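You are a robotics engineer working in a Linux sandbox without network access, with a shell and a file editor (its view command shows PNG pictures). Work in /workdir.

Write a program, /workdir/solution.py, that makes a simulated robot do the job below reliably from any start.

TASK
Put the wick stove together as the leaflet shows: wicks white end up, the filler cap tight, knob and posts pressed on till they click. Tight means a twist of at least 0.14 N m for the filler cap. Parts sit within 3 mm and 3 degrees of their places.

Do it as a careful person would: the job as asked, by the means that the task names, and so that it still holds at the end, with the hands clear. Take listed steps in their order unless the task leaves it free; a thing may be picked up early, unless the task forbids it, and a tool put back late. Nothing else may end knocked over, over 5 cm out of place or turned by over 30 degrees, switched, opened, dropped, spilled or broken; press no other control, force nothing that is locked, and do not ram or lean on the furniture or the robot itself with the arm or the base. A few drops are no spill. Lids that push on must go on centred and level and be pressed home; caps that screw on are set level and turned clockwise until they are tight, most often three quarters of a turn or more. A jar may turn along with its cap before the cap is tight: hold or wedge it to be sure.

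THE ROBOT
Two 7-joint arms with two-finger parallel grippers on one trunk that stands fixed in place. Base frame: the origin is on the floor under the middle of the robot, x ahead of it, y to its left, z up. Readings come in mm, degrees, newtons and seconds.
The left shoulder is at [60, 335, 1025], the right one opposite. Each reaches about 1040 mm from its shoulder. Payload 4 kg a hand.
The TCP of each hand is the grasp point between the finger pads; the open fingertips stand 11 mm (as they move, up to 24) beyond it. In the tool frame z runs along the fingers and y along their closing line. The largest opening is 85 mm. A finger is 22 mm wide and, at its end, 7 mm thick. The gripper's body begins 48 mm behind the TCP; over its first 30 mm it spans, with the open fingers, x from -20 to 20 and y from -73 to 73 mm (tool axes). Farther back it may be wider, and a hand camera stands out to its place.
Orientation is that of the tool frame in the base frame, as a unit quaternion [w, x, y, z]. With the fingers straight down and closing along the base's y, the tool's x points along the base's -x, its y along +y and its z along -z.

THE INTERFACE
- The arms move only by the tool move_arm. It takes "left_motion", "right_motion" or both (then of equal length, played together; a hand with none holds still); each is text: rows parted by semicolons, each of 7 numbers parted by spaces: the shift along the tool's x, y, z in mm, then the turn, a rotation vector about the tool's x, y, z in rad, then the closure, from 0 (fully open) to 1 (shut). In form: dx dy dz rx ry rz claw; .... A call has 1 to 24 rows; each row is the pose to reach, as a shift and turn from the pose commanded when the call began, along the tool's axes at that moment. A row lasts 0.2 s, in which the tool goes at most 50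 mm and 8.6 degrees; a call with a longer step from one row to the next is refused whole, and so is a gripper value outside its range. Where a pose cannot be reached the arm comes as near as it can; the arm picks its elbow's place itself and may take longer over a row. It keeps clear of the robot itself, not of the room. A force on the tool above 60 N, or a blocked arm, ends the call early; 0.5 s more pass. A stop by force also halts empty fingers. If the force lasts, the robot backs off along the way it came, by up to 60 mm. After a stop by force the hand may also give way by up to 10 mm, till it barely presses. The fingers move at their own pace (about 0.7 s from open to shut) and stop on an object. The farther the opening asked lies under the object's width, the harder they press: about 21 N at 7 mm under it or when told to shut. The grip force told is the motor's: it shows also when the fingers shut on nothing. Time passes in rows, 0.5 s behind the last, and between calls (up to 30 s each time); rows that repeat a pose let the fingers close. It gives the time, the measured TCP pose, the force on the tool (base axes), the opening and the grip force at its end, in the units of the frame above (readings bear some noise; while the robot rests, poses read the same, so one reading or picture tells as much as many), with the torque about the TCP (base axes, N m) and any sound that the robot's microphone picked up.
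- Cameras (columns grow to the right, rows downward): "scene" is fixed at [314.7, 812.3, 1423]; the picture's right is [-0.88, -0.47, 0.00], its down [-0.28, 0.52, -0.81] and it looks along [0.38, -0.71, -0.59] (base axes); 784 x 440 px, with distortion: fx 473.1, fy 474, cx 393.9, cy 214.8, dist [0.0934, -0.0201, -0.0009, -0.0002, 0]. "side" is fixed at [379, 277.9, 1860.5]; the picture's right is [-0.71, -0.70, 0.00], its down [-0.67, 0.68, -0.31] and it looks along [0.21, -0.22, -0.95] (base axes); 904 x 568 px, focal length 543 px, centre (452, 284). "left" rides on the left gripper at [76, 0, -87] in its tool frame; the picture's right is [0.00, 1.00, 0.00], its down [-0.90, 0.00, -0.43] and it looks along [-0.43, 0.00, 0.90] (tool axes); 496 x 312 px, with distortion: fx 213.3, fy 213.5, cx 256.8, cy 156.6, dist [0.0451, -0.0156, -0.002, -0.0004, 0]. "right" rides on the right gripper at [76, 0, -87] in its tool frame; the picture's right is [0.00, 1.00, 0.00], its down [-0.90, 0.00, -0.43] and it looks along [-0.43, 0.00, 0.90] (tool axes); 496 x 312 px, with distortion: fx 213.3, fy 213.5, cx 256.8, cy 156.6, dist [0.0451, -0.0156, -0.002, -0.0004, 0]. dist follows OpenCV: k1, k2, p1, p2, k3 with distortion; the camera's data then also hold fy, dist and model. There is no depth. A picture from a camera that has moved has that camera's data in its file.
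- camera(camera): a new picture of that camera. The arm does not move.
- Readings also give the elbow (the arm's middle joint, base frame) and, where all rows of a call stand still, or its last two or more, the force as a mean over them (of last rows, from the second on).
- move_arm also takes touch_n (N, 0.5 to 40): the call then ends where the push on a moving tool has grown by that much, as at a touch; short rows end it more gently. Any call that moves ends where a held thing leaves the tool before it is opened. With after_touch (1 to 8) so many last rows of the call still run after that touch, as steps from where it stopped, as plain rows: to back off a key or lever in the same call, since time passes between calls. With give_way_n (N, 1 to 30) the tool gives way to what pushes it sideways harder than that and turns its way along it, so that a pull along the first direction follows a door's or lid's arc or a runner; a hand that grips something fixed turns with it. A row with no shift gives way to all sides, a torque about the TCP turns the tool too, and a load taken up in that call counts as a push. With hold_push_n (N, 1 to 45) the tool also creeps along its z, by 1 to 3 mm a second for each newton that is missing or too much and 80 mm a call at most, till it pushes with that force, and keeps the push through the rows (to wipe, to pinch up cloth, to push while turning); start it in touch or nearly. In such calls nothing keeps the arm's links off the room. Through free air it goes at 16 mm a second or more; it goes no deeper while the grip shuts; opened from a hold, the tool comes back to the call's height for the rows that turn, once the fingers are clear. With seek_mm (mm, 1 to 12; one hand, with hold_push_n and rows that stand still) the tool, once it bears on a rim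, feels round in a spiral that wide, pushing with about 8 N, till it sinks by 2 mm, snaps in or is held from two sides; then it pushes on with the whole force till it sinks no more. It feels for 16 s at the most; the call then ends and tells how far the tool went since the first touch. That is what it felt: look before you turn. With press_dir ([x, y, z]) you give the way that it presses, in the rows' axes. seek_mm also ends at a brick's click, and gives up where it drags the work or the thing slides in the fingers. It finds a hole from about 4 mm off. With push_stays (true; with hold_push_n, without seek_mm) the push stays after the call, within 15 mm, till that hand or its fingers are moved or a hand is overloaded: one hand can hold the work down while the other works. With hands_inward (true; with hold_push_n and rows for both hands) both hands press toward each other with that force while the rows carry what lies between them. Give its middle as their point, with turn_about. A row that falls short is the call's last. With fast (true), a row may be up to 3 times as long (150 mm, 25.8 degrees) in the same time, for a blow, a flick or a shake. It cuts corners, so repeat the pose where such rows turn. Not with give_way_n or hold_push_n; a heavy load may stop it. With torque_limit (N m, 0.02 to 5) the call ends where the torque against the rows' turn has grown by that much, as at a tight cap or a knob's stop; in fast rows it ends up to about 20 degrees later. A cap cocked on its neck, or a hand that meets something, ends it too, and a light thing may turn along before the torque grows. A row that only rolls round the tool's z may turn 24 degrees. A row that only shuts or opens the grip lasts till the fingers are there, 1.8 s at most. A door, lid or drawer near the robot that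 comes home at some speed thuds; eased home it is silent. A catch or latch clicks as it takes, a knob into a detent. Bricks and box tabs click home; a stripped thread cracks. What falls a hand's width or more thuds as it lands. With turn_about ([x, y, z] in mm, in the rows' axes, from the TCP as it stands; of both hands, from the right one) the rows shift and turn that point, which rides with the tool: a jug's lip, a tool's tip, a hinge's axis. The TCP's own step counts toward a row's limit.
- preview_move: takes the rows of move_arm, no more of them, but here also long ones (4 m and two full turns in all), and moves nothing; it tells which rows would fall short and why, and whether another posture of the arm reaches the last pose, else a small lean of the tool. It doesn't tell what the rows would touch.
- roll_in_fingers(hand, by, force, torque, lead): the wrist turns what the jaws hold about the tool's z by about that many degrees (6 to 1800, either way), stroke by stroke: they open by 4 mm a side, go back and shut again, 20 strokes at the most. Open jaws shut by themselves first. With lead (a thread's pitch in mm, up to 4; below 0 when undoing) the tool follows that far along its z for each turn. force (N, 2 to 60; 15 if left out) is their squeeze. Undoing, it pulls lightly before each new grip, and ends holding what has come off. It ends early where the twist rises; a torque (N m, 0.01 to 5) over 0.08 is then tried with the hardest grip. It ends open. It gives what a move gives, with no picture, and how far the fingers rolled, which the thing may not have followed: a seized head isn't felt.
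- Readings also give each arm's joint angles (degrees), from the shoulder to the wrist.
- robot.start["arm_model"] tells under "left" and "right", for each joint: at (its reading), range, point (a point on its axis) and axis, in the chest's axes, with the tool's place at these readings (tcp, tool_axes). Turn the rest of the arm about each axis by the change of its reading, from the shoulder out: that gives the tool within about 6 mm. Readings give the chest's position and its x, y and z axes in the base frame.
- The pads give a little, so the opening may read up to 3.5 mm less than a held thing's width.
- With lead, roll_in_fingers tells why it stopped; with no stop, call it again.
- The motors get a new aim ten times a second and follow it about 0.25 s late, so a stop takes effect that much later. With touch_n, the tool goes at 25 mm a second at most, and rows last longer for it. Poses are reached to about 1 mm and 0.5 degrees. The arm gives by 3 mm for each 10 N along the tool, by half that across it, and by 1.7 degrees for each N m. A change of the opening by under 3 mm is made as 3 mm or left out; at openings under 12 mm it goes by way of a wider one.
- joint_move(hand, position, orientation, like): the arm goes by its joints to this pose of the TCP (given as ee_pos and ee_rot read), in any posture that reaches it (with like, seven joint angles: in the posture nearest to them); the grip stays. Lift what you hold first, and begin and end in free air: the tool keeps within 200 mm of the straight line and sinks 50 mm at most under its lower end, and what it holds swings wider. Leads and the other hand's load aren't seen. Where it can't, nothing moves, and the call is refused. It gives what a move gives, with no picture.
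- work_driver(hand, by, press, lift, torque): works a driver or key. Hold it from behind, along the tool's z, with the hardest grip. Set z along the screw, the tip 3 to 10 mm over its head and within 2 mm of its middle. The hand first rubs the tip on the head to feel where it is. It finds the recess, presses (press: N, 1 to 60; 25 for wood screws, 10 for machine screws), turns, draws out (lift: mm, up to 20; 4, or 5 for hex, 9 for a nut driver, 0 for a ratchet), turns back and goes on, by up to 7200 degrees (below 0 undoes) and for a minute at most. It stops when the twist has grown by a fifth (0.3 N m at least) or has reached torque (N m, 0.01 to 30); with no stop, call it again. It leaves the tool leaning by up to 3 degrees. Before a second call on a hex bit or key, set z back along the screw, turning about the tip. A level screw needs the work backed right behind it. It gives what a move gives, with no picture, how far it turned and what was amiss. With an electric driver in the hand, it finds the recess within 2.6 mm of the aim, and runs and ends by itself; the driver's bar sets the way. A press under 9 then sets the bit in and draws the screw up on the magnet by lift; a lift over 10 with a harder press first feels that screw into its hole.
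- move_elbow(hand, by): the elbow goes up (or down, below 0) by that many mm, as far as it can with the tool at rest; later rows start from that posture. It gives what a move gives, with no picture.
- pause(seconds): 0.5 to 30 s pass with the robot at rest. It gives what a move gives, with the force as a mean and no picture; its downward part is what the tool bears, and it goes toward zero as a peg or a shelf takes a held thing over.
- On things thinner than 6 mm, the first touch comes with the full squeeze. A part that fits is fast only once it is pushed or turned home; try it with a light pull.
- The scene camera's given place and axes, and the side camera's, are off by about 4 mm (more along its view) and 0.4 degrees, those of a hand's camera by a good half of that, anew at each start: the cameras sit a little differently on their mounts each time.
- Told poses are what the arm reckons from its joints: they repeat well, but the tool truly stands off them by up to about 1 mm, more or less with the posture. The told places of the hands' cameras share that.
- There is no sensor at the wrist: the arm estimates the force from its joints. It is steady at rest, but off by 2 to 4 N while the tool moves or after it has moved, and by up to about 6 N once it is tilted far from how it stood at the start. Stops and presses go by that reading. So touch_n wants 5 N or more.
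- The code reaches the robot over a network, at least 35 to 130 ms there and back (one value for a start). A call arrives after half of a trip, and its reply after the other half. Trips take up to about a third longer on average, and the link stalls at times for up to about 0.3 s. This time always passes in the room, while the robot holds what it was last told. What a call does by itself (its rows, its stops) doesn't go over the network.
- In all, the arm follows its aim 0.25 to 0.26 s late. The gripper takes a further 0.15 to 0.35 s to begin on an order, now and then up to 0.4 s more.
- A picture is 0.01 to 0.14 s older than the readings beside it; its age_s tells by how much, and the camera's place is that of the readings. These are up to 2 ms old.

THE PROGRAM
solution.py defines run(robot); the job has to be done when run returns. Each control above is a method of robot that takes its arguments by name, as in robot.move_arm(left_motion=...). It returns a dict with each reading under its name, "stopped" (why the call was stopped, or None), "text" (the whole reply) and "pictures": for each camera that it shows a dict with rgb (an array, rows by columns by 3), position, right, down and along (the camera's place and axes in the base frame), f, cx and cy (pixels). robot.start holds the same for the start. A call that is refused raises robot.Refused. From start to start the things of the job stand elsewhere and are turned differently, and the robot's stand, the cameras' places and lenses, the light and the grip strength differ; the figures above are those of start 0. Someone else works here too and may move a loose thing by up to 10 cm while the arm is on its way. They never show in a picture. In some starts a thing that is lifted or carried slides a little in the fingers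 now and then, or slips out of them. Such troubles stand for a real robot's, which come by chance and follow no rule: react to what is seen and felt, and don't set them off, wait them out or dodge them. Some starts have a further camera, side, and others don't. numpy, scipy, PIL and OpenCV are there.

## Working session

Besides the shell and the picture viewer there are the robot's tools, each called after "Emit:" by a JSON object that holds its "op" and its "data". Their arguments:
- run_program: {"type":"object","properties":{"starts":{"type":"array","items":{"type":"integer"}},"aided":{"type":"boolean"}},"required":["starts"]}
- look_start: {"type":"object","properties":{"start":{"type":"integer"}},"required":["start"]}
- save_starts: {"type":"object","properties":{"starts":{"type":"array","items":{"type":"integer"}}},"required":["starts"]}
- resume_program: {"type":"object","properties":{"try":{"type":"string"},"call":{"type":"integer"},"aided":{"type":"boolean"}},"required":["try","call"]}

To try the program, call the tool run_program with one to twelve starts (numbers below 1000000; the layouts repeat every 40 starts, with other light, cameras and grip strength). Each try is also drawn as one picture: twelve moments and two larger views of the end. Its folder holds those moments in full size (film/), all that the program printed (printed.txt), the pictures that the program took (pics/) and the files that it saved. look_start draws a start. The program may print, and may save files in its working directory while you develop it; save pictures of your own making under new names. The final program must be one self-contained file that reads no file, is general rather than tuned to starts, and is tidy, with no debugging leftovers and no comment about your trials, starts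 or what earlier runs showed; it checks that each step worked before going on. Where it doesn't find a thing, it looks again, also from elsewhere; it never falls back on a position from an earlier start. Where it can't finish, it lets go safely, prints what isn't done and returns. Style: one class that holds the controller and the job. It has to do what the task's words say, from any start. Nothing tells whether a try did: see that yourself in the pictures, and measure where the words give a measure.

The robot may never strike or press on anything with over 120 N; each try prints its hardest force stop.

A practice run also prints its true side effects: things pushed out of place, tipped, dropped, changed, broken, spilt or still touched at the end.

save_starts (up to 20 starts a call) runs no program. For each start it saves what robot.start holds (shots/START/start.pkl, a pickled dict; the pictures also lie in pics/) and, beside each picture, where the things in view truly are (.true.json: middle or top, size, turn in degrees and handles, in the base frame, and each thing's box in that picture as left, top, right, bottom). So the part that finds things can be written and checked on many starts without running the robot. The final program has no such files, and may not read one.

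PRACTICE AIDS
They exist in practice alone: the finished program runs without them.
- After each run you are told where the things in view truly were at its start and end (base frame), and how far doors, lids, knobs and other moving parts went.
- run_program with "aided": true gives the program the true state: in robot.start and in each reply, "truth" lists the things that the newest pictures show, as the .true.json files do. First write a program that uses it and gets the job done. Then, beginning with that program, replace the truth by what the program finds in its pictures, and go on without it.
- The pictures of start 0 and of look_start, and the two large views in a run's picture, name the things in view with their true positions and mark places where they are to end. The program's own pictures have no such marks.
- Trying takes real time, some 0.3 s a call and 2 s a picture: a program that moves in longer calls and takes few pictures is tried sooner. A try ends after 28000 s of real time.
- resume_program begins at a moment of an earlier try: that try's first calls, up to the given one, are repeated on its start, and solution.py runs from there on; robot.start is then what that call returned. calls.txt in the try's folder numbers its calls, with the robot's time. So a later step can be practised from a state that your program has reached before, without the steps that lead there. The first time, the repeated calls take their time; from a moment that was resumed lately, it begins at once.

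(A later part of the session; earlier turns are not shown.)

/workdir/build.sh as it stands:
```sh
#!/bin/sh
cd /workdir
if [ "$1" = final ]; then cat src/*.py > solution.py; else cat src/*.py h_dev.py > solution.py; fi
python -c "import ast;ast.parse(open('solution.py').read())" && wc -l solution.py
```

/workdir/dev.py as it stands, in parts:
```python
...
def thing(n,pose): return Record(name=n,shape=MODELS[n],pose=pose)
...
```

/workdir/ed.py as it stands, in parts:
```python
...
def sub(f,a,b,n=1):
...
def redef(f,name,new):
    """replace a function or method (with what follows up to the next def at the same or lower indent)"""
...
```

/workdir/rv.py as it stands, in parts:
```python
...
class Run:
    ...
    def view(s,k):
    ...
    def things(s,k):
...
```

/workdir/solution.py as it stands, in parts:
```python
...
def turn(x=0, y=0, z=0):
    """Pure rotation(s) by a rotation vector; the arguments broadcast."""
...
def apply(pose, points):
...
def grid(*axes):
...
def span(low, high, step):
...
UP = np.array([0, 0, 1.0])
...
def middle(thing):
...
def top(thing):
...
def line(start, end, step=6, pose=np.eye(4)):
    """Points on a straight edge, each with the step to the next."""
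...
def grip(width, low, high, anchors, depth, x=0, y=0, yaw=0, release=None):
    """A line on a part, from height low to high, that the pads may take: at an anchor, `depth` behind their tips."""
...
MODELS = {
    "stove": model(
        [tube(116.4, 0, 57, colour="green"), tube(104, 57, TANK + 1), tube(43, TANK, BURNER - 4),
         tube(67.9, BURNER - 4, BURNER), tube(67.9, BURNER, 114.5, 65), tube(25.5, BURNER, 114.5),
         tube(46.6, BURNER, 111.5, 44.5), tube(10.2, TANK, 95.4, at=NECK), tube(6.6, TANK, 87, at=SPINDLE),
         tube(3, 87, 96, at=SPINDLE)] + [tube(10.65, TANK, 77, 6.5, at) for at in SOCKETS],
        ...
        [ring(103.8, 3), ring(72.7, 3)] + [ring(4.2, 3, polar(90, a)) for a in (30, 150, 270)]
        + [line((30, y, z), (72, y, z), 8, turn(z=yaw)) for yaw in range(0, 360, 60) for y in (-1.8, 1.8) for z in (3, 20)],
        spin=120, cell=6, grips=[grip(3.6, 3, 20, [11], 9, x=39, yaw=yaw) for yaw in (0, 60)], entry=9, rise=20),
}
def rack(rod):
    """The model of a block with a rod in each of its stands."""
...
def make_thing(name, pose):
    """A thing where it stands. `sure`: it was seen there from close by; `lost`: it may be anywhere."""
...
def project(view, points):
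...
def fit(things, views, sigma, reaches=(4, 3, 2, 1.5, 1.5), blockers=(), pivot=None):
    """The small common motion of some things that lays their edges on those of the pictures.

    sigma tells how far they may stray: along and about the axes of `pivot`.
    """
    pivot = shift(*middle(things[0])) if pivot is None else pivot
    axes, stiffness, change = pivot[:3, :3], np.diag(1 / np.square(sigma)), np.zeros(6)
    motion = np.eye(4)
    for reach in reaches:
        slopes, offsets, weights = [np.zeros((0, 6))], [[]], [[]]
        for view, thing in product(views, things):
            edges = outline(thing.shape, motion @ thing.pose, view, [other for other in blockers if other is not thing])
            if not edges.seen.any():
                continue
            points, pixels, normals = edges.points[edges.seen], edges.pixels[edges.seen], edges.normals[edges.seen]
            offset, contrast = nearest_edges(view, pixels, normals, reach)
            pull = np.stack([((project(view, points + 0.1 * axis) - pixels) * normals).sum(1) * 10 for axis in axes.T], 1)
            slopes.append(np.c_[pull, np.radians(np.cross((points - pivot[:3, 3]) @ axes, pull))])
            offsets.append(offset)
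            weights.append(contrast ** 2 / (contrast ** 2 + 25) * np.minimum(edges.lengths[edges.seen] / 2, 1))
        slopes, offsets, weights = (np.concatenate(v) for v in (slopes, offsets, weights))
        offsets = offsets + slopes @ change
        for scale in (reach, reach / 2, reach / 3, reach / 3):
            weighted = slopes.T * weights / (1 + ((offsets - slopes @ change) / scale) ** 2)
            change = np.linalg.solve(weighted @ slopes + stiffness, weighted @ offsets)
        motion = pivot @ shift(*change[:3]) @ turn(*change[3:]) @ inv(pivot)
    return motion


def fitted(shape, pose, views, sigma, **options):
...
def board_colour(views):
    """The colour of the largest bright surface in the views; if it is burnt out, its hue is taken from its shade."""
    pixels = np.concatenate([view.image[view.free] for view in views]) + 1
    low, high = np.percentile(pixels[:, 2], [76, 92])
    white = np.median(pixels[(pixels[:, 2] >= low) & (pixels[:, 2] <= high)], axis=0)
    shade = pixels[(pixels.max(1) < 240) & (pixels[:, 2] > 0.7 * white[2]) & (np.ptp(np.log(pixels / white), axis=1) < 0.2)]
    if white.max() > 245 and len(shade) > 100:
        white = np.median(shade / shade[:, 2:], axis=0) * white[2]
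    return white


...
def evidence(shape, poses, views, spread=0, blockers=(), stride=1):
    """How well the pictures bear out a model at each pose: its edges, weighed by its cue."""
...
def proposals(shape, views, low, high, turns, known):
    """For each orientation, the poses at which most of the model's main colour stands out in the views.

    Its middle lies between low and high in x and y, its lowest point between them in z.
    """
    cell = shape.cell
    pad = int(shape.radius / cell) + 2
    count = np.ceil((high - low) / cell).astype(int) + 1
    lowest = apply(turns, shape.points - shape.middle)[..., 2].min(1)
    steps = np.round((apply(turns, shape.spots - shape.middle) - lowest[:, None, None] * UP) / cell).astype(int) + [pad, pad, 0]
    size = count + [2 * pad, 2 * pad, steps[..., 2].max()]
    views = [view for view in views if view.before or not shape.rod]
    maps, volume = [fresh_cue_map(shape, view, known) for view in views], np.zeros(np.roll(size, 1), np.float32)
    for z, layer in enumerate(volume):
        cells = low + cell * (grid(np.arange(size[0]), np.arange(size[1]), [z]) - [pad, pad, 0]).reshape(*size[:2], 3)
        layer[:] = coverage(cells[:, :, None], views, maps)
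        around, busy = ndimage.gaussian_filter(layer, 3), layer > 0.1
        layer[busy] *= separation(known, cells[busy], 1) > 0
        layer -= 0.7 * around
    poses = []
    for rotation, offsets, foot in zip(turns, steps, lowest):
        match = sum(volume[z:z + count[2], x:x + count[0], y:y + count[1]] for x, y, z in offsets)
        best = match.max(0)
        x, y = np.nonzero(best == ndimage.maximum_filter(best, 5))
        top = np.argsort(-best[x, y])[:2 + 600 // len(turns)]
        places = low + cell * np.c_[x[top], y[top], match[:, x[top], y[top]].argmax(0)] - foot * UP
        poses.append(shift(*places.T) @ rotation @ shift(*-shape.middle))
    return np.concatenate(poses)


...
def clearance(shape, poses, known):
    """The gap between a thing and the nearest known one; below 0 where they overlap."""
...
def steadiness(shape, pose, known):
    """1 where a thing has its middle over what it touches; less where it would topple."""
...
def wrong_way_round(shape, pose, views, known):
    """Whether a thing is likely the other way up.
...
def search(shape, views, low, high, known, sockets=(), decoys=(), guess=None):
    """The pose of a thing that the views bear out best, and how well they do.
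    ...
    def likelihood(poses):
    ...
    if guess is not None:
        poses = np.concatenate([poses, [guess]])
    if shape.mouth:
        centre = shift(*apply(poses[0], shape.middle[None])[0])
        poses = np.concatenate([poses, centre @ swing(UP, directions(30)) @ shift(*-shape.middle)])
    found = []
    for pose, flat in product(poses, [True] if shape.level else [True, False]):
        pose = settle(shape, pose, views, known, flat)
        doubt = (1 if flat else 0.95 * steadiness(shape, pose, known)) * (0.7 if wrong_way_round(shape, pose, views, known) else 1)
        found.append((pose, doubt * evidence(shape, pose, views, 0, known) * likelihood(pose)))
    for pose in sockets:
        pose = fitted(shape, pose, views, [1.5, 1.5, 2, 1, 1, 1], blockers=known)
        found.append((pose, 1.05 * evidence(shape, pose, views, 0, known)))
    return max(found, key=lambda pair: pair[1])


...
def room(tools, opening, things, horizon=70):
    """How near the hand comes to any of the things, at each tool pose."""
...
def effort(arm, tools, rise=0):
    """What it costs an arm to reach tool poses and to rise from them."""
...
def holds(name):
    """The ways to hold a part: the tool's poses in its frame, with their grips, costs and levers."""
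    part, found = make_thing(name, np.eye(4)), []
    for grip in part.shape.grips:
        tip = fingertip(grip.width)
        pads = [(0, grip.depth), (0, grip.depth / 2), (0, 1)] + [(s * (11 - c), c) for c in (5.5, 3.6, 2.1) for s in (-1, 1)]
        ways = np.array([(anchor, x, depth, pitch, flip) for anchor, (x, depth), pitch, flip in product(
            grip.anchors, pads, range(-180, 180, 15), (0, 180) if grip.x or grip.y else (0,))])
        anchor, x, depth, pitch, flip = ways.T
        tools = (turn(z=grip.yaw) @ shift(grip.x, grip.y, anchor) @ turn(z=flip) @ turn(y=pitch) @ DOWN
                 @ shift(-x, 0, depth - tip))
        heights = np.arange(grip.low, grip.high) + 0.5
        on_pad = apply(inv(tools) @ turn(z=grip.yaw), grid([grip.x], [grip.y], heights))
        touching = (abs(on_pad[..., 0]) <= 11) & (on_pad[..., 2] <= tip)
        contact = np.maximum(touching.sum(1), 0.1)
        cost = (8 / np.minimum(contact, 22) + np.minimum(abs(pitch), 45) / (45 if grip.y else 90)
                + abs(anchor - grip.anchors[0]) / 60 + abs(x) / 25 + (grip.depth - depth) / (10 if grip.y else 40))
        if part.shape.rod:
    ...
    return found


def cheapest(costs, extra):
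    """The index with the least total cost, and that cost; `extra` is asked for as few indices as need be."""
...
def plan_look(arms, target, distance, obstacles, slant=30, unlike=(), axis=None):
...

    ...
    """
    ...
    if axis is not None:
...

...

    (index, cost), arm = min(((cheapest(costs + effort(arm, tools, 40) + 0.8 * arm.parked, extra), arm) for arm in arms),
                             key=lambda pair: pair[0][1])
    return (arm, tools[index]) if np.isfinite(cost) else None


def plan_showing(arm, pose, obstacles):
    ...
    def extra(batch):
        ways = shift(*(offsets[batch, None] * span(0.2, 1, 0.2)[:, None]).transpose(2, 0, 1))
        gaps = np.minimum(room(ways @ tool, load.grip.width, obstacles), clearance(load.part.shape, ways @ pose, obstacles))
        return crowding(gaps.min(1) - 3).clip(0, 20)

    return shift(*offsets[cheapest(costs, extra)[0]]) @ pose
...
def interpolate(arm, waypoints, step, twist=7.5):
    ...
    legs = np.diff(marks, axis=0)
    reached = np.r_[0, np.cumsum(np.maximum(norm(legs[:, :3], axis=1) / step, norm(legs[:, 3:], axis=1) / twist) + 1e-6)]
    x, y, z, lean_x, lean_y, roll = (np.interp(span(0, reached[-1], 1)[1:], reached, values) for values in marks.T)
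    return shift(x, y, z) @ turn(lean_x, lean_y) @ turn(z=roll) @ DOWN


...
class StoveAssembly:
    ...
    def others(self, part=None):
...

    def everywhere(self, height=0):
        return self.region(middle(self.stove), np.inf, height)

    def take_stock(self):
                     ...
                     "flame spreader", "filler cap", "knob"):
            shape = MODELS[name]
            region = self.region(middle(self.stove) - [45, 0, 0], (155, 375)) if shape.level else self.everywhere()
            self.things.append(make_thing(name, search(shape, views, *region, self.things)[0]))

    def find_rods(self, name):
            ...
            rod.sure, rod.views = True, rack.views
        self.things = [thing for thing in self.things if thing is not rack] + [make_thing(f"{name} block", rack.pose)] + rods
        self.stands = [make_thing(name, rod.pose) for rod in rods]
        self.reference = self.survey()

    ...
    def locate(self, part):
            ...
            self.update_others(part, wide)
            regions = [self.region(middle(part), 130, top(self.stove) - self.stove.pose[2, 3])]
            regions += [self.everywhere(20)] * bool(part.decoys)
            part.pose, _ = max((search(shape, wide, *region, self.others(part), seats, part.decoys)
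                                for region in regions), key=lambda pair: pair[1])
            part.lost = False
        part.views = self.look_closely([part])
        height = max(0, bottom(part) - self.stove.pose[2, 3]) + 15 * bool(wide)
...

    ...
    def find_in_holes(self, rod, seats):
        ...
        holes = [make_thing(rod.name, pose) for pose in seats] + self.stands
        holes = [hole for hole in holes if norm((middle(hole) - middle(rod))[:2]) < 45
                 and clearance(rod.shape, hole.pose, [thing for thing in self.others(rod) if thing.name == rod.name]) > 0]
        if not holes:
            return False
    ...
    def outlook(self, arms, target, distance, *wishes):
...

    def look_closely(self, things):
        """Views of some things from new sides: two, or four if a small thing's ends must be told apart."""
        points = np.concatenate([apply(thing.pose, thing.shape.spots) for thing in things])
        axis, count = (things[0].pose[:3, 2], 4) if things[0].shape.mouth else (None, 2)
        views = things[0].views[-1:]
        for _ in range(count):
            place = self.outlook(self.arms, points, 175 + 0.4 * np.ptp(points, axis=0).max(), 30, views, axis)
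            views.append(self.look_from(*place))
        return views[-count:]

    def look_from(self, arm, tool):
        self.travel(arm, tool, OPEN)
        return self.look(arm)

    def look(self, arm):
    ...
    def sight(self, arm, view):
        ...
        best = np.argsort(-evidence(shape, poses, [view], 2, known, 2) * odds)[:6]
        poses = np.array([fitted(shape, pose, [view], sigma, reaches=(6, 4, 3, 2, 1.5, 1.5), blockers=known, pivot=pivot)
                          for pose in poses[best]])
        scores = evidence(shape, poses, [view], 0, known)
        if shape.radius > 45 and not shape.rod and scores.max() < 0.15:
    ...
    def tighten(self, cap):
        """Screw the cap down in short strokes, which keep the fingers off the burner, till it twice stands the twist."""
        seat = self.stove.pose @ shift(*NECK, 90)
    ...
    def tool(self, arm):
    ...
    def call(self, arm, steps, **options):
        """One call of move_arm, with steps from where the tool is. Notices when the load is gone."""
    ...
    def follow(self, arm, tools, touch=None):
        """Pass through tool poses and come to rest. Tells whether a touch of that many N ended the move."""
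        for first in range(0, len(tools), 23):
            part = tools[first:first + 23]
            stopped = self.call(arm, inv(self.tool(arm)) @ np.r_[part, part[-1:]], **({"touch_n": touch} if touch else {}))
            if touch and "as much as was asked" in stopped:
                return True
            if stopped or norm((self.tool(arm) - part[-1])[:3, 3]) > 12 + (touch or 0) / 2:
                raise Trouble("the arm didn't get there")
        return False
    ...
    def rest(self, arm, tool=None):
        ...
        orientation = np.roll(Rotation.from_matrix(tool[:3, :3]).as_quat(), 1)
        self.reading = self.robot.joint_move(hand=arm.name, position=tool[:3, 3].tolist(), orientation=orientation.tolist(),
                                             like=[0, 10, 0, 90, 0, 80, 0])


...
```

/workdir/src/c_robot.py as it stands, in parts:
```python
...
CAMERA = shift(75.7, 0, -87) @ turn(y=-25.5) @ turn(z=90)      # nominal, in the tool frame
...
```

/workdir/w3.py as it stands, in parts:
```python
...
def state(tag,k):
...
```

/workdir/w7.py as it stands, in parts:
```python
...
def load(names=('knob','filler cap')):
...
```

```bash
cd /workdir && cp -r src /tmp/src_026 && cat > q2.py <<'EOF'
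from ed import *
sub('g_', '''    def everywhere(self, height=0):
        return self.region(middle(self.stove), np.inf, height)
''','''    def everywhere(self, shape, height=0):
        """All the space in which a thing may be: the board for a block, the table for a part."""
        if shape.level:
            return self.region(middle(self.stove) - [45, 0, 0], (155, 375))
        return self.region(middle(self.stove), np.inf, height)
''')
sub('g_','''            shape = MODELS[name]
            region = self.region(middle(self.stove) - [45, 0, 0], (155, 375)) if shape.level else self.everywhere()
            self.things.append(make_thing(name, search(shape, views, *region, self.things)[0]))
''','''            pose, _ = search(MODELS[name], views, *self.everywhere(MODELS[name]), self.things)
            self.things.append(make_thing(name, pose))
''')
sub('g_','''            regions = [self.region(middle(part), 130, top(self.stove) - self.stove.pose[2, 3])]
            regions += [self.everywhere(20)] * bool(part.decoys)
''','''            near = self.region(middle(part), 130, top(self.stove) - self.stove.pose[2, 3])
            regions = [near] * (not shape.level) + [self.everywhere(shape, 20)] * bool(part.decoys)
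''')
redef('g_','look_closely','''
    def look_closely(self, things):
        """Views of some things from new sides.

        A knob or cap gets four, which show its ends; all else gets two. A block is seen across its rows of rods.
        """
        shape, pose, views = things[0].shape, things[0].pose, things[0].views[-1:]
        points = np.concatenate([apply(thing.pose, shape.points if shape.level else shape.spots) for thing in things])
        axis, count = (pose[:3, 2], 4) if shape.mouth else (pose[:3, 0] if shape.level else None, 2)
        for _ in range(count):
            place = self.outlook(self.arms, points, 175 + 0.4 * np.ptp(points, axis=0).max(), 30, views, axis)
            views.append(self.look_from(*place))
        return views[-count:]
''')
sub('g_','''        self.things = [thing for thing in self.things if thing is not rack] + [make_thing(f"{name} block", rack.pose)] + rods
''','''        self.things = [thing for thing in self.things if thing is not rack]
        self.things += [make_thing(f"{name} block", rack.pose), *rods]
''')
sub('g_','''        holes = [hole for hole in holes if norm((middle(hole) - middle(rod))[:2]) < 45
                 and clearance(rod.shape, hole.pose, [thing for thing in self.others(rod) if thing.name == rod.name]) > 0]
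''','''        fellows = [thing for thing in self.others(rod) if thing.name == rod.name]
        holes = [hole for hole in holes
                 if norm((middle(hole) - middle(rod))[:2]) < 45 and clearance(rod.shape, hole.pose, fellows) > 0]
''')
sub('g_','''        poses = np.array([fitted(shape, pose, [view], sigma, reaches=(6, 4, 3, 2, 1.5, 1.5), blockers=known, pivot=pivot)
                          for pose in poses[best]])
''','''        options = dict(reaches=(6, 4, 3, 2, 1.5, 1.5), blockers=known, pivot=pivot)
        poses = np.array([fitted(shape, pose, [view], sigma, **options) for pose in poses[best]])
''')
sub('g_','''"""Screw the cap down in short strokes, which keep the fingers off the burner, till it twice stands the twist."""''',
 '''"""Screw the cap down in short strokes, which keep the fingers off the burner, till it stands three twists."""''')
sub('g_','''        for first in range(0, len(tools), 23):
            part = tools[first:first + 23]
            stopped = self.call(arm, inv(self.tool(arm)) @ np.r_[part, part[-1:]], **({"touch_n": touch} if touch else {}))
            if touch and "as much as was asked" in stopped:
                return True
            if stopped or norm((self.tool(arm) - part[-1])[:3, 3]) > 12 + (touch or 0) / 2:
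''','''        options = {"touch_n": touch} if touch else {}
        for first in range(0, len(tools), 23):
            leg = tools[first:first + 23]
            stopped = self.call(arm, inv(self.tool(arm)) @ np.r_[leg, leg[-1:]], **options)
            if touch and "as much as was asked" in stopped:
                return True
            if stopped or norm((self.tool(arm) - leg[-1])[:3, 3]) > 12 + (touch or 0) / 2:
''')
sub('g_','''        self.reading = self.robot.joint_move(hand=arm.name, position=tool[:3, 3].tolist(), orientation=orientation.tolist(),
                                             like=[0, 10, 0, 90, 0, 80, 0])
''','''        self.reading = self.robot.joint_move(hand=arm.name, position=tool[:3, 3].tolist(),
                                             orientation=orientation.tolist(), like=[0, 10, 0, 90, 0, 80, 0])
''')
sub('b_','''        + [line((30, y, z), (72, y, z), 8, turn(z=yaw)) for yaw in range(0, 360, 60) for y in (-1.8, 1.8) for z in (3, 20)],
''','''        + [line((30, y, z), (72, y, z), 8, turn(z=yaw)) for yaw, y, z in grid(range(0, 360, 60), (-1.8, 1.8), (3, 20))],
''')
sub('d_','''            pull = np.stack([((project(view, points + 0.1 * axis) - pixels) * normals).sum(1) * 10 for axis in axes.T], 1)
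''','''            pull = 10 * ((project(view, points + 0.1 * axes.T[:, None]) - pixels) * normals).sum(-1).T
''')
sub('e_','''    shade = pixels[(pixels.max(1) < 240) & (pixels[:, 2] > 0.7 * white[2]) & (np.ptp(np.log(pixels / white), axis=1) < 0.2)]
''','''    same_hue = np.ptp(np.log(pixels / white), axis=1) < 0.2
    shade = pixels[same_hue & (pixels.max(1) < 240) & (pixels[:, 2] > 0.7 * white[2])]
''')
sub('e_','''    steps = np.round((apply(turns, shape.spots - shape.middle) - lowest[:, None, None] * UP) / cell).astype(int) + [pad, pad, 0]
''','''    spots = apply(turns, shape.spots - shape.middle) - lowest[:, None, None] * UP
    steps = np.round(spots / cell).astype(int) + [pad, pad, 0]
''')
sub('e_','''        doubt = (1 if flat else 0.95 * steadiness(shape, pose, known)) * (0.7 if wrong_way_round(shape, pose, views, known) else 1)
        found.append((pose, doubt * evidence(shape, pose, views, 0, known) * likelihood(pose)))
''','''        odds = likelihood(pose) * (1 if flat else 0.95 * steadiness(shape, pose, known))
        odds *= 0.7 if wrong_way_round(shape, pose, views, known) else 1
        found.append((pose, odds * evidence(shape, pose, views, 0, known)))
''')
sub('f_','''        pads = [(0, grip.depth), (0, grip.depth / 2), (0, 1)] + [(s * (11 - c), c) for c in (5.5, 3.6, 2.1) for s in (-1, 1)]
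''','''        corners = [(side * (11 - inset), inset) for inset in (5.5, 3.6, 2.1) for side in (-1, 1)]
        pads = [(0, grip.depth), (0, grip.depth / 2), (0, 1), *corners]
''')
sub('f_','''    (index, cost), arm = min(((cheapest(costs + effort(arm, tools, 40) + 0.8 * arm.parked, extra), arm) for arm in arms),
                             key=lambda pair: pair[0][1])
''','''    choices = [(cheapest(costs + effort(arm, tools, 40) + 0.8 * arm.parked, extra), arm) for arm in arms]
    (index, cost), arm = min(choices, key=lambda choice: choice[0][1])
''')
sub('f_','''        gaps = np.minimum(room(ways @ tool, load.grip.width, obstacles), clearance(load.part.shape, ways @ pose, obstacles))
''','''        gaps = np.minimum(room(ways @ tool, load.grip.width, obstacles),
                          clearance(load.part.shape, ways @ pose, obstacles))
''')
sub('f_','''    x, y, z, lean_x, lean_y, roll = (np.interp(span(0, reached[-1], 1)[1:], reached, values) for values in marks.T)
''','''    x, y, z, lean_x, lean_y, roll = (np.interp(span(0, reached[-1], 1)[1:], reached, values) for values in marks.T)
''')
sub('f_','''    reached = np.r_[0, np.cumsum(np.maximum(norm(legs[:, :3], axis=1) / step, norm(legs[:, 3:], axis=1) / twist) + 1e-6)]
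''','''    rows = np.maximum(norm(legs[:, :3], axis=1) / step, norm(legs[:, 3:], axis=1) / twist)
    reached = np.r_[0, np.cumsum(rows + 1e-6)]
''')
EOF
python3 q2.py; awk 'length>120{print FILENAME":"FNR": "length}' src/*.py; ./build.sh; cat w3.py; python3 -m pyflakes solution.py 2>&1 | head
```

```text
1784 solution.py
from rv import *
import time,sys
def state(tag,k):
    R=Run(tag); T=R.things(k); part=T[R.rec[k]['part']]
    arms=[Record(name=n,side=s,shoulder=np.array([60,335*s,1025.]),parked=False,mount=R.d['mount'][n]) for n,s in(('left',1),('right',-1))]
    J=object.__new__(StoveAssembly); J.arms=arms; J.things=T; J.stove=T[0]; J.bench=T[1]; J.backdrop=make_thing('backdrop',shift(*T[0].pose[:3,3]))
    J.steps=[Record(name=n,seat=s,done=any(t.seated and t.name==n and misfit(t.shape,t.pose,T[0].pose@s)<2 for t in T)) for n,s in STEPS]
    return J,part
def desc(p): return p and f"{p.arm.name} c{p.cost:.1f} o{p.opening} pitch{angle(p.grasp[:3,2],-UP):.0f} at{p.grasp[:3,3]} drop{p.drop}"
if __name__=='__main__':
  for tag,k in [('021_start2',103),('021_start7',70),('021_start7',96),('021_start7',117),('021_start7',160),('021_start7',201),('021_start18',143),('021_start18',154),('021_start11',112)]:
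    J,part=state(tag,k); part.lost=False; t0=time.time(); p=J.plan_fitting(part,J.others(part)); print(tag,k,part.name,middle(part)-J.stove.pose[:3,3],part.pose[:3,2],len(J.open_seats(part.name)),desc(p),f'{time.time()-t0:.0f}s')
python3.13: No module named pyflakes
```

```bash
cd /workdir && cat > q1.py <<'EOF'
from w3 import *
for tag,k in [('026_start57',119),('026_start57',29),('026_start78',124)]:
    J,part=state(tag,k); part.views=[]
    R=Run(tag)
    def look_from(arm,tool):
        eye=(tool@CAMERA)[:3,3]; print(part.name,arm.name,'eye rel',eye-part.pose[:3,3],'tcp',tool[:3,3]-part.pose[:3,3],'dir',tool[:3,2]); return Record(eye=eye)
    J.look_from=look_from; J.look_closely([part])
    print('old',R.view(k).eye-part.pose[:3,3],R.view(k+1).eye-part.pose[:3,3])
    # fit regression check
    print(fitted(part.shape,part.pose,[R.view(k),R.view(k+1)],[5,5,.1,.01,.01,8])[:3,3]-J.stove.pose[:3,3])
EOF
python3 q1.py
```

```text
post rack right eye rel [133.47 -13.56 260.6 ] tcp [ 41.73 -32.16 193.23] dir [-0.31  0.21 -0.93]
post rack right eye rel [-103.96  -84.8   260.6 ] tcp [-52.25  -6.77 193.23] dir [ 0.37  0.07 -0.93]
old [ 12.97  73.42 221.47] [ -1.5  -80.56 217.83]
[ -61.39 -351.08    0.13]
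wick rack left eye rel [128.26  13.02 213.31] tcp [ 36.52  31.63 145.95] dir [-0.31 -0.21 -0.93]
wick rack right eye rel [-127.26   20.61  213.31] tcp [-43.46 -21.1  145.95] dir [ 0.36  0.13 -0.93]
old [113.69   0.75 216.52] [-46.69 -93.71 217.48]
[-160.58  234.73    0.23]
post rack right eye rel [125.41 -47.64 260.6 ] tcp [ 31.99 -41.87 193.23] dir [-0.25  0.29 -0.93]
post rack left eye rel [-132.43  -21.46  260.6 ] tcp [-48.63  20.26 193.23] dir [ 0.36 -0.13 -0.93]
old [ -3.85  74.32 220.78] [ 23.74 -96.77 208.3 ]
[ -60.38 -350.15   -0.05]
```

Emit:
{"op": "run_program", "data": {"starts": [57,99,102,104,107,109,111,113], "aided": true}}

```text
start 57: the program ran to its end; ended at 3304 s after 1237 calls; force stops 0; side effects: none; picture: runs/027_start57/film.png
truly, at the start (base frame, mm): stove wick middle [384.0, 270.0, 774.0], turned -90.0 degrees; stove wick middle [384.0, 234.0, 774.0], turned -90.0 degrees; stove wick middle [384.0, 198.0, 774.0], turned -90.0 degrees; stove wick middle [384.0, 162.0, 774.0], turned -90.0 degrees; stove wick middle [424.0, 270.0, 774.0], turned -90.0 degrees; stove wick middle [424.0, 234.0, 774.0], turned -90.0 degrees; stove wick middle [424.0, 198.0, 774.0], turned -90.0 degrees; stove wick middle [424.0, 162.0, 774.0], turned -90.0 degrees; inner chimney middle [364.0, -162.0, 784.0], turned 154.0 degrees; outer chimney middle [552.0, -233.0, 787.0], turned 92.0 degrees; heat shield middle [619.0, -365.0, 794.0], turned -90.0 degrees; flame spreader middle [374.0, -359.0, 755.0], turned 134.0 degrees; pan support middle [618.0, 232.0, 752.0], turned -90.0 degrees; filler cap middle [451.0, 423.0, 744.0], turned -19.0 degrees; wick knob middle [328.0, -70.0, 745.0], turned 94.0 degrees; support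 post middle [504.0, -330.0, 824.0], turned -90.0 degrees
truly, at the end (base frame, mm): inner chimney middle [563.0, -20.0, 891.0], turned 109.0 degrees; outer chimney middle [563.0, -20.0, 894.0], turned 114.0 degrees; heat shield middle [563.0, -21.0, 901.0], turned -38.0 degrees; flame spreader middle [563.0, -20.0, 940.0], turned 129.0 degrees; pan support middle [618.0, 232.0, 752.0], turned -90.0 degrees; filler cap middle [516.0, 63.0, 834.0], turned -172.0 degrees; wick knob middle [516.0, -103.0, 839.0], turned 176.0 degrees; support post middle [595.0, 121.0, 748.0], turned -94.0 degrees; support post middle [474.0, -20.0, 887.0], turned -176.0 degrees; support post middle [609.0, -98.0, 887.0], turned -168.0 degrees
post: it slipped out of the fingers.
post: there is no way to take it.
post: it doesn't click.
post: it can't be seen on its seat.
post: it slipped out of the fingers.
post: the fingers met something on their way.
post: it is no longer in its place.
post: it can't be seen on its seat.
post: it is no longer in its place.
post: it can't be seen on its seat.
post: there is no way to take it.
post: there is no way to take it.
post: there is no way to take it.
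post: there is no way to take it.
post: there is no way to take it.
Stopped: the post could not be fitted.
Not done: post, pan support.

start 99: the program ran to its end; ended at 1328 s after 624 calls; force stops 0; side effects: none; picture: runs/027_start99/film.png
truly, at the start (base frame, mm): stove wick middle [534.0, 220.0, 774.0], turned -90.0 degrees; stove wick middle [534.0, 184.0, 774.0], turned -90.0 degrees; stove wick middle [534.0, 148.0, 774.0], turned -90.0 degrees; stove wick middle [534.0, 112.0, 774.0], turned -90.0 degrees; stove wick middle [574.0, 220.0, 774.0], turned -90.0 degrees; stove wick middle [574.0, 184.0, 774.0], turned -90.0 degrees; stove wick middle [574.0, 148.0, 774.0], turned -90.0 degrees; stove wick middle [574.0, 112.0, 774.0], turned -90.0 degrees; inner chimney middle [843.0, -270.0, 784.0], turned 82.0 degrees; outer chimney middle [718.0, -282.0, 787.0], turned -86.0 degrees; heat shield middle [769.0, -415.0, 794.0], turned -90.0 degrees; flame spreader middle [510.0, -246.0, 755.0], turned -179.0 degrees; pan support middle [753.0, 200.0, 752.0], turned 28.0 degrees; filler cap middle [527.0, 295.0, 750.0], turned -63.0 degrees; wick knob middle [609.0, -236.0, 750.0], turned 92.0 degrees; support post middle [654.0, -380.0, 824.0], turned -90.0 degrees
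truly, at the end (base frame, mm): stove wick middle [679.0, -84.0, 836.0], turned -149.0 degrees; stove wick middle [750.0, -55.0, 836.0], turned -142.0 degrees; inner chimney middle [715.0, -70.0, 891.0], turned 163.0 degrees; outer chimney middle [714.0, -70.0, 894.0], turned -7.0 degrees; heat shield middle [714.0, -70.0, 901.0], turned -55.0 degrees; flame spreader middle [715.0, -71.0, 940.0], turned -104.0 degrees; pan support middle [715.0, -70.0, 969.0], turned 30.0 degrees; filler cap middle [666.0, 13.0, 834.0], turned -154.0 degrees; wick knob middle [666.0, -153.0, 839.0], turned 107.0 degrees; support post middle [759.0, 8.0, 887.0], turned 10.0 degrees; support post middle [624.0, -70.0, 887.0], turned -35.0 degrees; support post middle [759.0, -148.0, 887.0], turned -5.0 degrees; dish brush middle [100.0, -748.0, 930.0], turned -180.0 degrees
The stove is put together.

start 102: the program ran to its end; ended at 686 s after 251 calls; force stops 0; side effects: none; picture: runs/027_start102/film.png
truly, at the start (base frame, mm): stove wick middle [434.0, 270.0, 774.0], turned -90.0 degrees; stove wick middle [434.0, 234.0, 774.0], turned -90.0 degrees; stove wick middle [434.0, 198.0, 774.0], turned -90.0 degrees; stove wick middle [434.0, 162.0, 774.0], turned -90.0 degrees; stove wick middle [474.0, 270.0, 774.0], turned -90.0 degrees; stove wick middle [474.0, 234.0, 774.0], turned -90.0 degrees; stove wick middle [474.0, 198.0, 774.0], turned -90.0 degrees; stove wick middle [474.0, 162.0, 774.0], turned -90.0 degrees; inner chimney middle [443.0, -16.0, 784.0], turned -171.0 degrees; outer chimney middle [684.0, -220.0, 787.0], turned -90.0 degrees; heat shield middle [661.0, -355.0, 794.0], turned 88.0 degrees; flame spreader middle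 [494.0, -411.0, 755.0], turned 104.0 degrees; pan support middle [659.0, 231.0, 752.0], turned 173.0 degrees; filler cap middle [422.0, 425.0, 738.0], turned -154.0 degrees; wick knob middle [573.0, -468.0, 743.0], turned 141.0 degrees; support post middle [554.0, -330.0, 824.0], turned -90.0 degrees
truly, at the end (base frame, mm): stove wick middle [434.0, 270.0, 774.0], turned -90.0 degrees; stove wick middle [434.0, 234.0, 774.0], turned -90.0 degrees; stove wick middle [434.0, 198.0, 774.0], turned -90.0 degrees; stove wick middle [434.0, 162.0, 774.0], turned -90.0 degrees; stove wick middle [474.0, 270.0, 774.0], turned -90.0 degrees; stove wick middle [474.0, 234.0, 774.0], turned -90.0 degrees; stove wick middle [474.0, 198.0, 774.0], turned -90.0 degrees; stove wick middle [474.0, 162.0, 774.0], turned -90.0 degrees; inner chimney middle [443.0, -16.0, 784.0], turned -171.0 degrees; outer chimney middle [684.0, -220.0, 787.0], turned -90.0 degrees; heat shield middle [661.0, -355.0, 794.0], turned 88.0 degrees; flame spreader middle [494.0, -411.0, 755.0], turned 104.0 degrees; pan support middle [659.0, 231.0, 752.0], turned 173.0 degrees; filler cap middle [422.0, 425.0, 738.0], turned -154.0 degrees; wick knob middle [547.0, -495.0, 738.0], turned 145.0 degrees; support post middle [554.0, -330.0, 824.0], turned -90.0 degrees
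knob: it slipped out of the fingers.
knob: there is no way to take it.
knob: there is no way to take it.
knob: there is no way to take it.
knob: there is no way to take it.
knob: there is no way to take it.
knob: there is no way to take it.
knob: there is no way to take it.
knob: there is no way to take it.
Stopped: the knob could not be fitted.
Not done: knob, filler cap, wick, wick, wick, wick, wick, wick, wick, wick, inner chimney, flame spreader, outer chimney, heat shield, post, post, post, pan support.

start 104: the program ran to its end; ended at 1474 s after 672 calls; force stops 0; side effects: none; picture: runs/027_start104/film.png
truly, at the start (base frame, mm): stove wick middle [434.0, 370.0, 774.0], turned -90.0 degrees; stove wick middle [434.0, 334.0, 774.0], turned -90.0 degrees; stove wick middle [434.0, 298.0, 774.0], turned -90.0 degrees; stove wick middle [434.0, 262.0, 774.0], turned -90.0 degrees; stove wick middle [474.0, 370.0, 774.0], turned -90.0 degrees; stove wick middle [474.0, 334.0, 774.0], turned -90.0 degrees; stove wick middle [474.0, 298.0, 774.0], turned -90.0 degrees; stove wick middle [474.0, 262.0, 774.0], turned -90.0 degrees; inner chimney middle [530.0, -133.0, 784.0], turned 107.0 degrees; outer chimney middle [663.0, -137.0, 787.0], turned -178.0 degrees; heat shield middle [663.0, -365.0, 793.0], turned 98.0 degrees; flame spreader middle [443.0, -337.0, 755.0], turned 146.0 degrees; pan support middle [637.0, 439.0, 752.0], turned 35.0 degrees; filler cap middle [415.0, 440.0, 750.0], turned 150.0 degrees; wick knob middle [432.0, -215.0, 750.0], turned -169.0 degrees; support post middle [554.0, -230.0, 824.0], turned -90.0 degrees
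truly, at the end (base frame, mm): stove wick middle [650.0, 65.0, 836.0], turned -164.0 degrees; stove wick middle [600.0, 45.0, 836.0], turned -136.0 degrees; stove wick middle [579.0, 95.0, 836.0], turned -159.0 degrees; stove wick middle [628.0, 115.0, 836.0], turned -118.0 degrees; stove wick middle [629.0, 45.0, 836.0], turned -11.0 degrees; stove wick middle [579.0, 66.0, 836.0], turned -119.0 degrees; stove wick middle [600.0, 115.0, 836.0], turned -147.0 degrees; stove wick middle [649.0, 94.0, 836.0], turned -38.0 degrees; inner chimney middle [615.0, 80.0, 891.0], turned -9.0 degrees; outer chimney middle [614.0, 80.0, 894.0], turned -80.0 degrees; heat shield middle [614.0, 80.0, 901.0], turned -172.0 degrees; flame spreader middle [616.0, 81.0, 940.0], turned 134.0 degrees; pan support middle [615.0, 81.0, 969.0], turned 30.0 degrees; filler cap middle [566.0, 163.0, 834.0], turned 39.0 degrees; wick knob middle [566.0, -3.0, 839.0], turned 86.0 degrees; support post middle [659.0, 158.0, 887.0], turned -126.0 degrees
inner chimney: it sits askew.
post: it is no longer in its place.
The stove is put together.

start 107: the program ran to its end; ended at 2711 s after 1091 calls; force stops 0; side effects: st post0 on the floor; picture: runs/027_start107/film.png
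truly, at the start (base frame, mm): stove wick middle [534.0, 270.0, 774.0], turned -90.0 degrees; stove wick middle [534.0, 234.0, 774.0], turned -90.0 degrees; stove wick middle [534.0, 198.0, 774.0], turned -90.0 degrees; stove wick middle [534.0, 162.0, 774.0], turned -90.0 degrees; stove wick middle [574.0, 270.0, 774.0], turned -90.0 degrees; stove wick middle [574.0, 234.0, 774.0], turned -90.0 degrees; stove wick middle [574.0, 198.0, 774.0], turned -90.0 degrees; stove wick middle [574.0, 162.0, 774.0], turned -90.0 degrees; inner chimney middle [570.0, -518.0, 758.0], turned -1.0 degrees; outer chimney middle [784.0, -220.0, 787.0], turned -90.0 degrees; heat shield middle [752.0, -402.0, 794.0], turned -3.0 degrees; flame spreader middle [526.0, -233.0, 755.0], turned 167.0 degrees; pan support middle [744.0, 290.0, 752.0], turned 78.0 degrees; filler cap middle [502.0, 378.0, 750.0], turned 42.0 degrees; wick knob middle [543.0, 120.0, 750.0], turned 124.0 degrees; support post middle [654.0, -330.0, 824.0], turned -90.0 degrees
truly, at the end (base frame, mm): inner chimney middle [715.0, -20.0, 891.0], turned 127.0 degrees; outer chimney middle [715.0, -20.0, 894.0], turned 5.0 degrees; heat shield middle [714.0, -19.0, 901.0], turned 99.0 degrees; flame spreader middle [716.0, -20.0, 940.0], turned -94.0 degrees; pan support middle [744.0, 290.0, 752.0], turned 78.0 degrees; filler cap middle [667.0, 63.0, 834.0], turned -23.0 degrees; wick knob middle [667.0, -103.0, 839.0], turned 77.0 degrees; support post middle [-104.0, -567.0, 6.0], turned -47.0 degrees; support post middle [760.0, 58.0, 887.0], turned 5.0 degrees; support post middle [625.0, -20.0, 887.0], turned -40.0 degrees; dish brush middle [100.0, -698.0, 930.0], turned 180.0 degrees
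flame spreader: it slipped out of the fingers.
flame spreader: it slipped out of the fingers.
outer chimney: it is no longer in its place.
post: it slipped out of the fingers.
post: it isn't where it seemed to be.
post: it isn't where it seemed to be.
post: it is no longer in its place.
post: it is no longer in its place.
post: the fingers missed it.
post: the fingers missed it.
post: it is no longer in its place.
post: the fingers missed it.
post: the fingers missed it.
post: it is no longer in its place.
post: there is no way to take it.
Stopped: the post could not be fitted.
Not done: post, pan support.

start 109: the program ran to its end; ended at 1516 s after 680 calls; force stops 0; side effects: none; picture: runs/027_start109/film.png
truly, at the start (base frame, mm): stove wick middle [434.0, 270.0, 774.0], turned -90.0 degrees; stove wick middle [434.0, 234.0, 774.0], turned -90.0 degrees; stove wick middle [434.0, 198.0, 774.0], turned -90.0 degrees; stove wick middle [434.0, 162.0, 774.0], turned -90.0 degrees; stove wick middle [474.0, 270.0, 774.0], turned -90.0 degrees; stove wick middle [474.0, 234.0, 774.0], turned -90.0 degrees; stove wick middle [474.0, 198.0, 774.0], turned -90.0 degrees; stove wick middle [474.0, 162.0, 774.0], turned -90.0 degrees; inner chimney middle [481.0, -424.0, 784.0], turned -65.0 degrees; outer chimney middle [684.0, -220.0, 787.0], turned -90.0 degrees; heat shield middle [669.0, -365.0, 794.0], turned -90.0 degrees; flame spreader middle [567.0, -229.0, 755.0], turned -120.0 degrees; pan support middle [650.0, 298.0, 752.0], turned 99.0 degrees; filler cap middle [468.0, 433.0, 738.0], turned -27.0 degrees; wick knob middle [462.0, -72.0, 750.0], turned 106.0 degrees; support post middle [554.0, -330.0, 824.0], turned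 -90.0 degrees
truly, at the end (base frame, mm): stove wick middle [649.0, -34.0, 836.0], turned -121.0 degrees; stove wick middle [579.0, -6.0, 836.0], turned -168.0 degrees; inner chimney middle [614.0, -20.0, 891.0], turned -151.0 degrees; outer chimney middle [615.0, -21.0, 894.0], turned -86.0 degrees; heat shield middle [614.0, -21.0, 901.0], turned -92.0 degrees; flame spreader middle [614.0, -20.0, 940.0], turned -93.0 degrees; pan support middle [615.0, -20.0, 969.0], turned 30.0 degrees; filler cap middle [566.0, 63.0, 834.0], turned 175.0 degrees; wick knob middle [566.0, -103.0, 839.0], turned 136.0 degrees; support post middle [659.0, 58.0, 887.0], turned 21.0 degrees; support post middle [524.0, -20.0, 887.0], turned -11.0 degrees; support post middle [659.0, -98.0, 887.0], turned -55.0 degrees
filler cap: it is no longer in its place.
wick: it slipped out of the fingers.
The stove is put together.

start 111: the program ran to its end; ended at 1460 s after 674 calls; force stops 0; side effects: none; picture: runs/027_start111/film.png
truly, at the start (base frame, mm): stove wick middle [434.0, 370.0, 774.0], turned -90.0 degrees; stove wick middle [434.0, 334.0, 774.0], turned -90.0 degrees; stove wick middle [434.0, 298.0, 774.0], turned -90.0 degrees; stove wick middle [434.0, 262.0, 774.0], turned -90.0 degrees; stove wick middle [474.0, 370.0, 774.0], turned -90.0 degrees; stove wick middle [474.0, 334.0, 774.0], turned -90.0 degrees; stove wick middle [474.0, 298.0, 774.0], turned -90.0 degrees; stove wick middle [474.0, 262.0, 774.0], turned -90.0 degrees; inner chimney middle [499.0, -86.0, 784.0], turned 180.0 degrees; outer chimney middle [684.0, -120.0, 787.0], turned -90.0 degrees; heat shield middle [669.0, -265.0, 794.0], turned -90.0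 degrees; flame spreader middle [479.0, -295.0, 755.0], turned 3.0 degrees; pan support middle [634.0, 339.0, 752.0], turned 6.0 degrees; filler cap middle [443.0, 525.0, 744.0], turned -137.0 degrees; wick knob middle [504.0, -173.0, 750.0], turned -145.0 degrees; support post middle [554.0, -230.0, 824.0], turned -90.0 degrees
truly, at the end (base frame, mm): stove wick middle [649.0, 65.0, 836.0], turned -169.0 degrees; stove wick middle [580.0, 95.0, 836.0], turned -149.0 degrees; inner chimney middle [615.0, 80.0, 891.0], turned -164.0 degrees; outer chimney middle [615.0, 81.0, 894.0], turned -28.0 degrees; heat shield middle [615.0, 80.0, 901.0], turned -117.0 degrees; flame spreader middle [615.0, 80.0, 940.0], turned 102.0 degrees; pan support middle [615.0, 80.0, 969.0], turned -90.0 degrees; filler cap middle [566.0, 163.0, 834.0], turned 53.0 degrees; wick knob middle [566.0, -3.0, 839.0], turned 164.0 degrees; support post middle [659.0, 158.0, 887.0], turned 22.0 degrees; support post middle [524.0, 80.0, 887.0], turned -149.0 degrees; support post middle [659.0, 2.0, 887.0], turned 61.0 degrees
post: it is no longer in its place.
pan support: it slipped out of the fingers.
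The stove is put together.

start 113: the program ran to its end; ended at 1374 s after 626 calls; force stops 0; side effects: none; picture: runs/027_start113/film.png
truly, at the start (base frame, mm): stove wick middle [484.0, 220.0, 774.0], turned -90.0 degrees; stove wick middle [484.0, 184.0, 774.0], turned -90.0 degrees; stove wick middle [484.0, 148.0, 774.0], turned -90.0 degrees; stove wick middle [484.0, 112.0, 774.0], turned -90.0 degrees; stove wick middle [524.0, 220.0, 774.0], turned -90.0 degrees; stove wick middle [524.0, 184.0, 774.0], turned -90.0 degrees; stove wick middle [524.0, 148.0, 774.0], turned -90.0 degrees; stove wick middle [524.0, 112.0, 774.0], turned -90.0 degrees; inner chimney middle [485.0, -130.0, 784.0], turned -179.0 degrees; outer chimney middle [778.0, -275.0, 787.0], turned 175.0 degrees; heat shield middle [711.0, -435.0, 794.0], turned 172.0 degrees; flame spreader middle [528.0, -513.0, 751.0], turned 100.0 degrees; pan support middle [688.0, 255.0, 752.0], turned 2.0 degrees; filler cap middle [499.0, 370.0, 745.0], turned 163.0 degrees; wick knob middle [496.0, -72.0, 750.0], turned 158.0 degrees; support post middle [604.0, -380.0, 824.0], turned -90.0 degrees
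truly, at the end (base frame, mm): stove wick middle [699.0, -85.0, 836.0], turned -144.0 degrees; stove wick middle [650.0, -105.0, 836.0], turned -177.0 degrees; stove wick middle [629.0, -55.0, 836.0], turned 172.0 degrees; stove wick middle [679.0, -35.0, 836.0], turned 177.0 degrees; stove wick middle [679.0, -105.0, 836.0], turned -55.0 degrees; stove wick middle [629.0, -84.0, 836.0], turned -94.0 degrees; stove wick middle [650.0, -34.0, 836.0], turned 124.0 degrees; stove wick middle [699.0, -55.0, 836.0], turned -170.0 degrees; inner chimney middle [664.0, -69.0, 891.0], turned 93.0 degrees; outer chimney middle [664.0, -70.0, 894.0], turned -170.0 degrees; heat shield middle [664.0, -70.0, 901.0], turned -140.0 degrees; flame spreader middle [664.0, -69.0, 940.0], turned -138.0 degrees; pan support middle [664.0, -69.0, 969.0], turned 30.0 degrees; filler cap middle [616.0, 13.0, 834.0], turned -39.0 degrees; wick knob middle [616.0, -153.0, 839.0], turned -44.0 degrees; support post middle [709.0, 8.0, 887.0], turned 20.0 degrees
The stove is put together.
```

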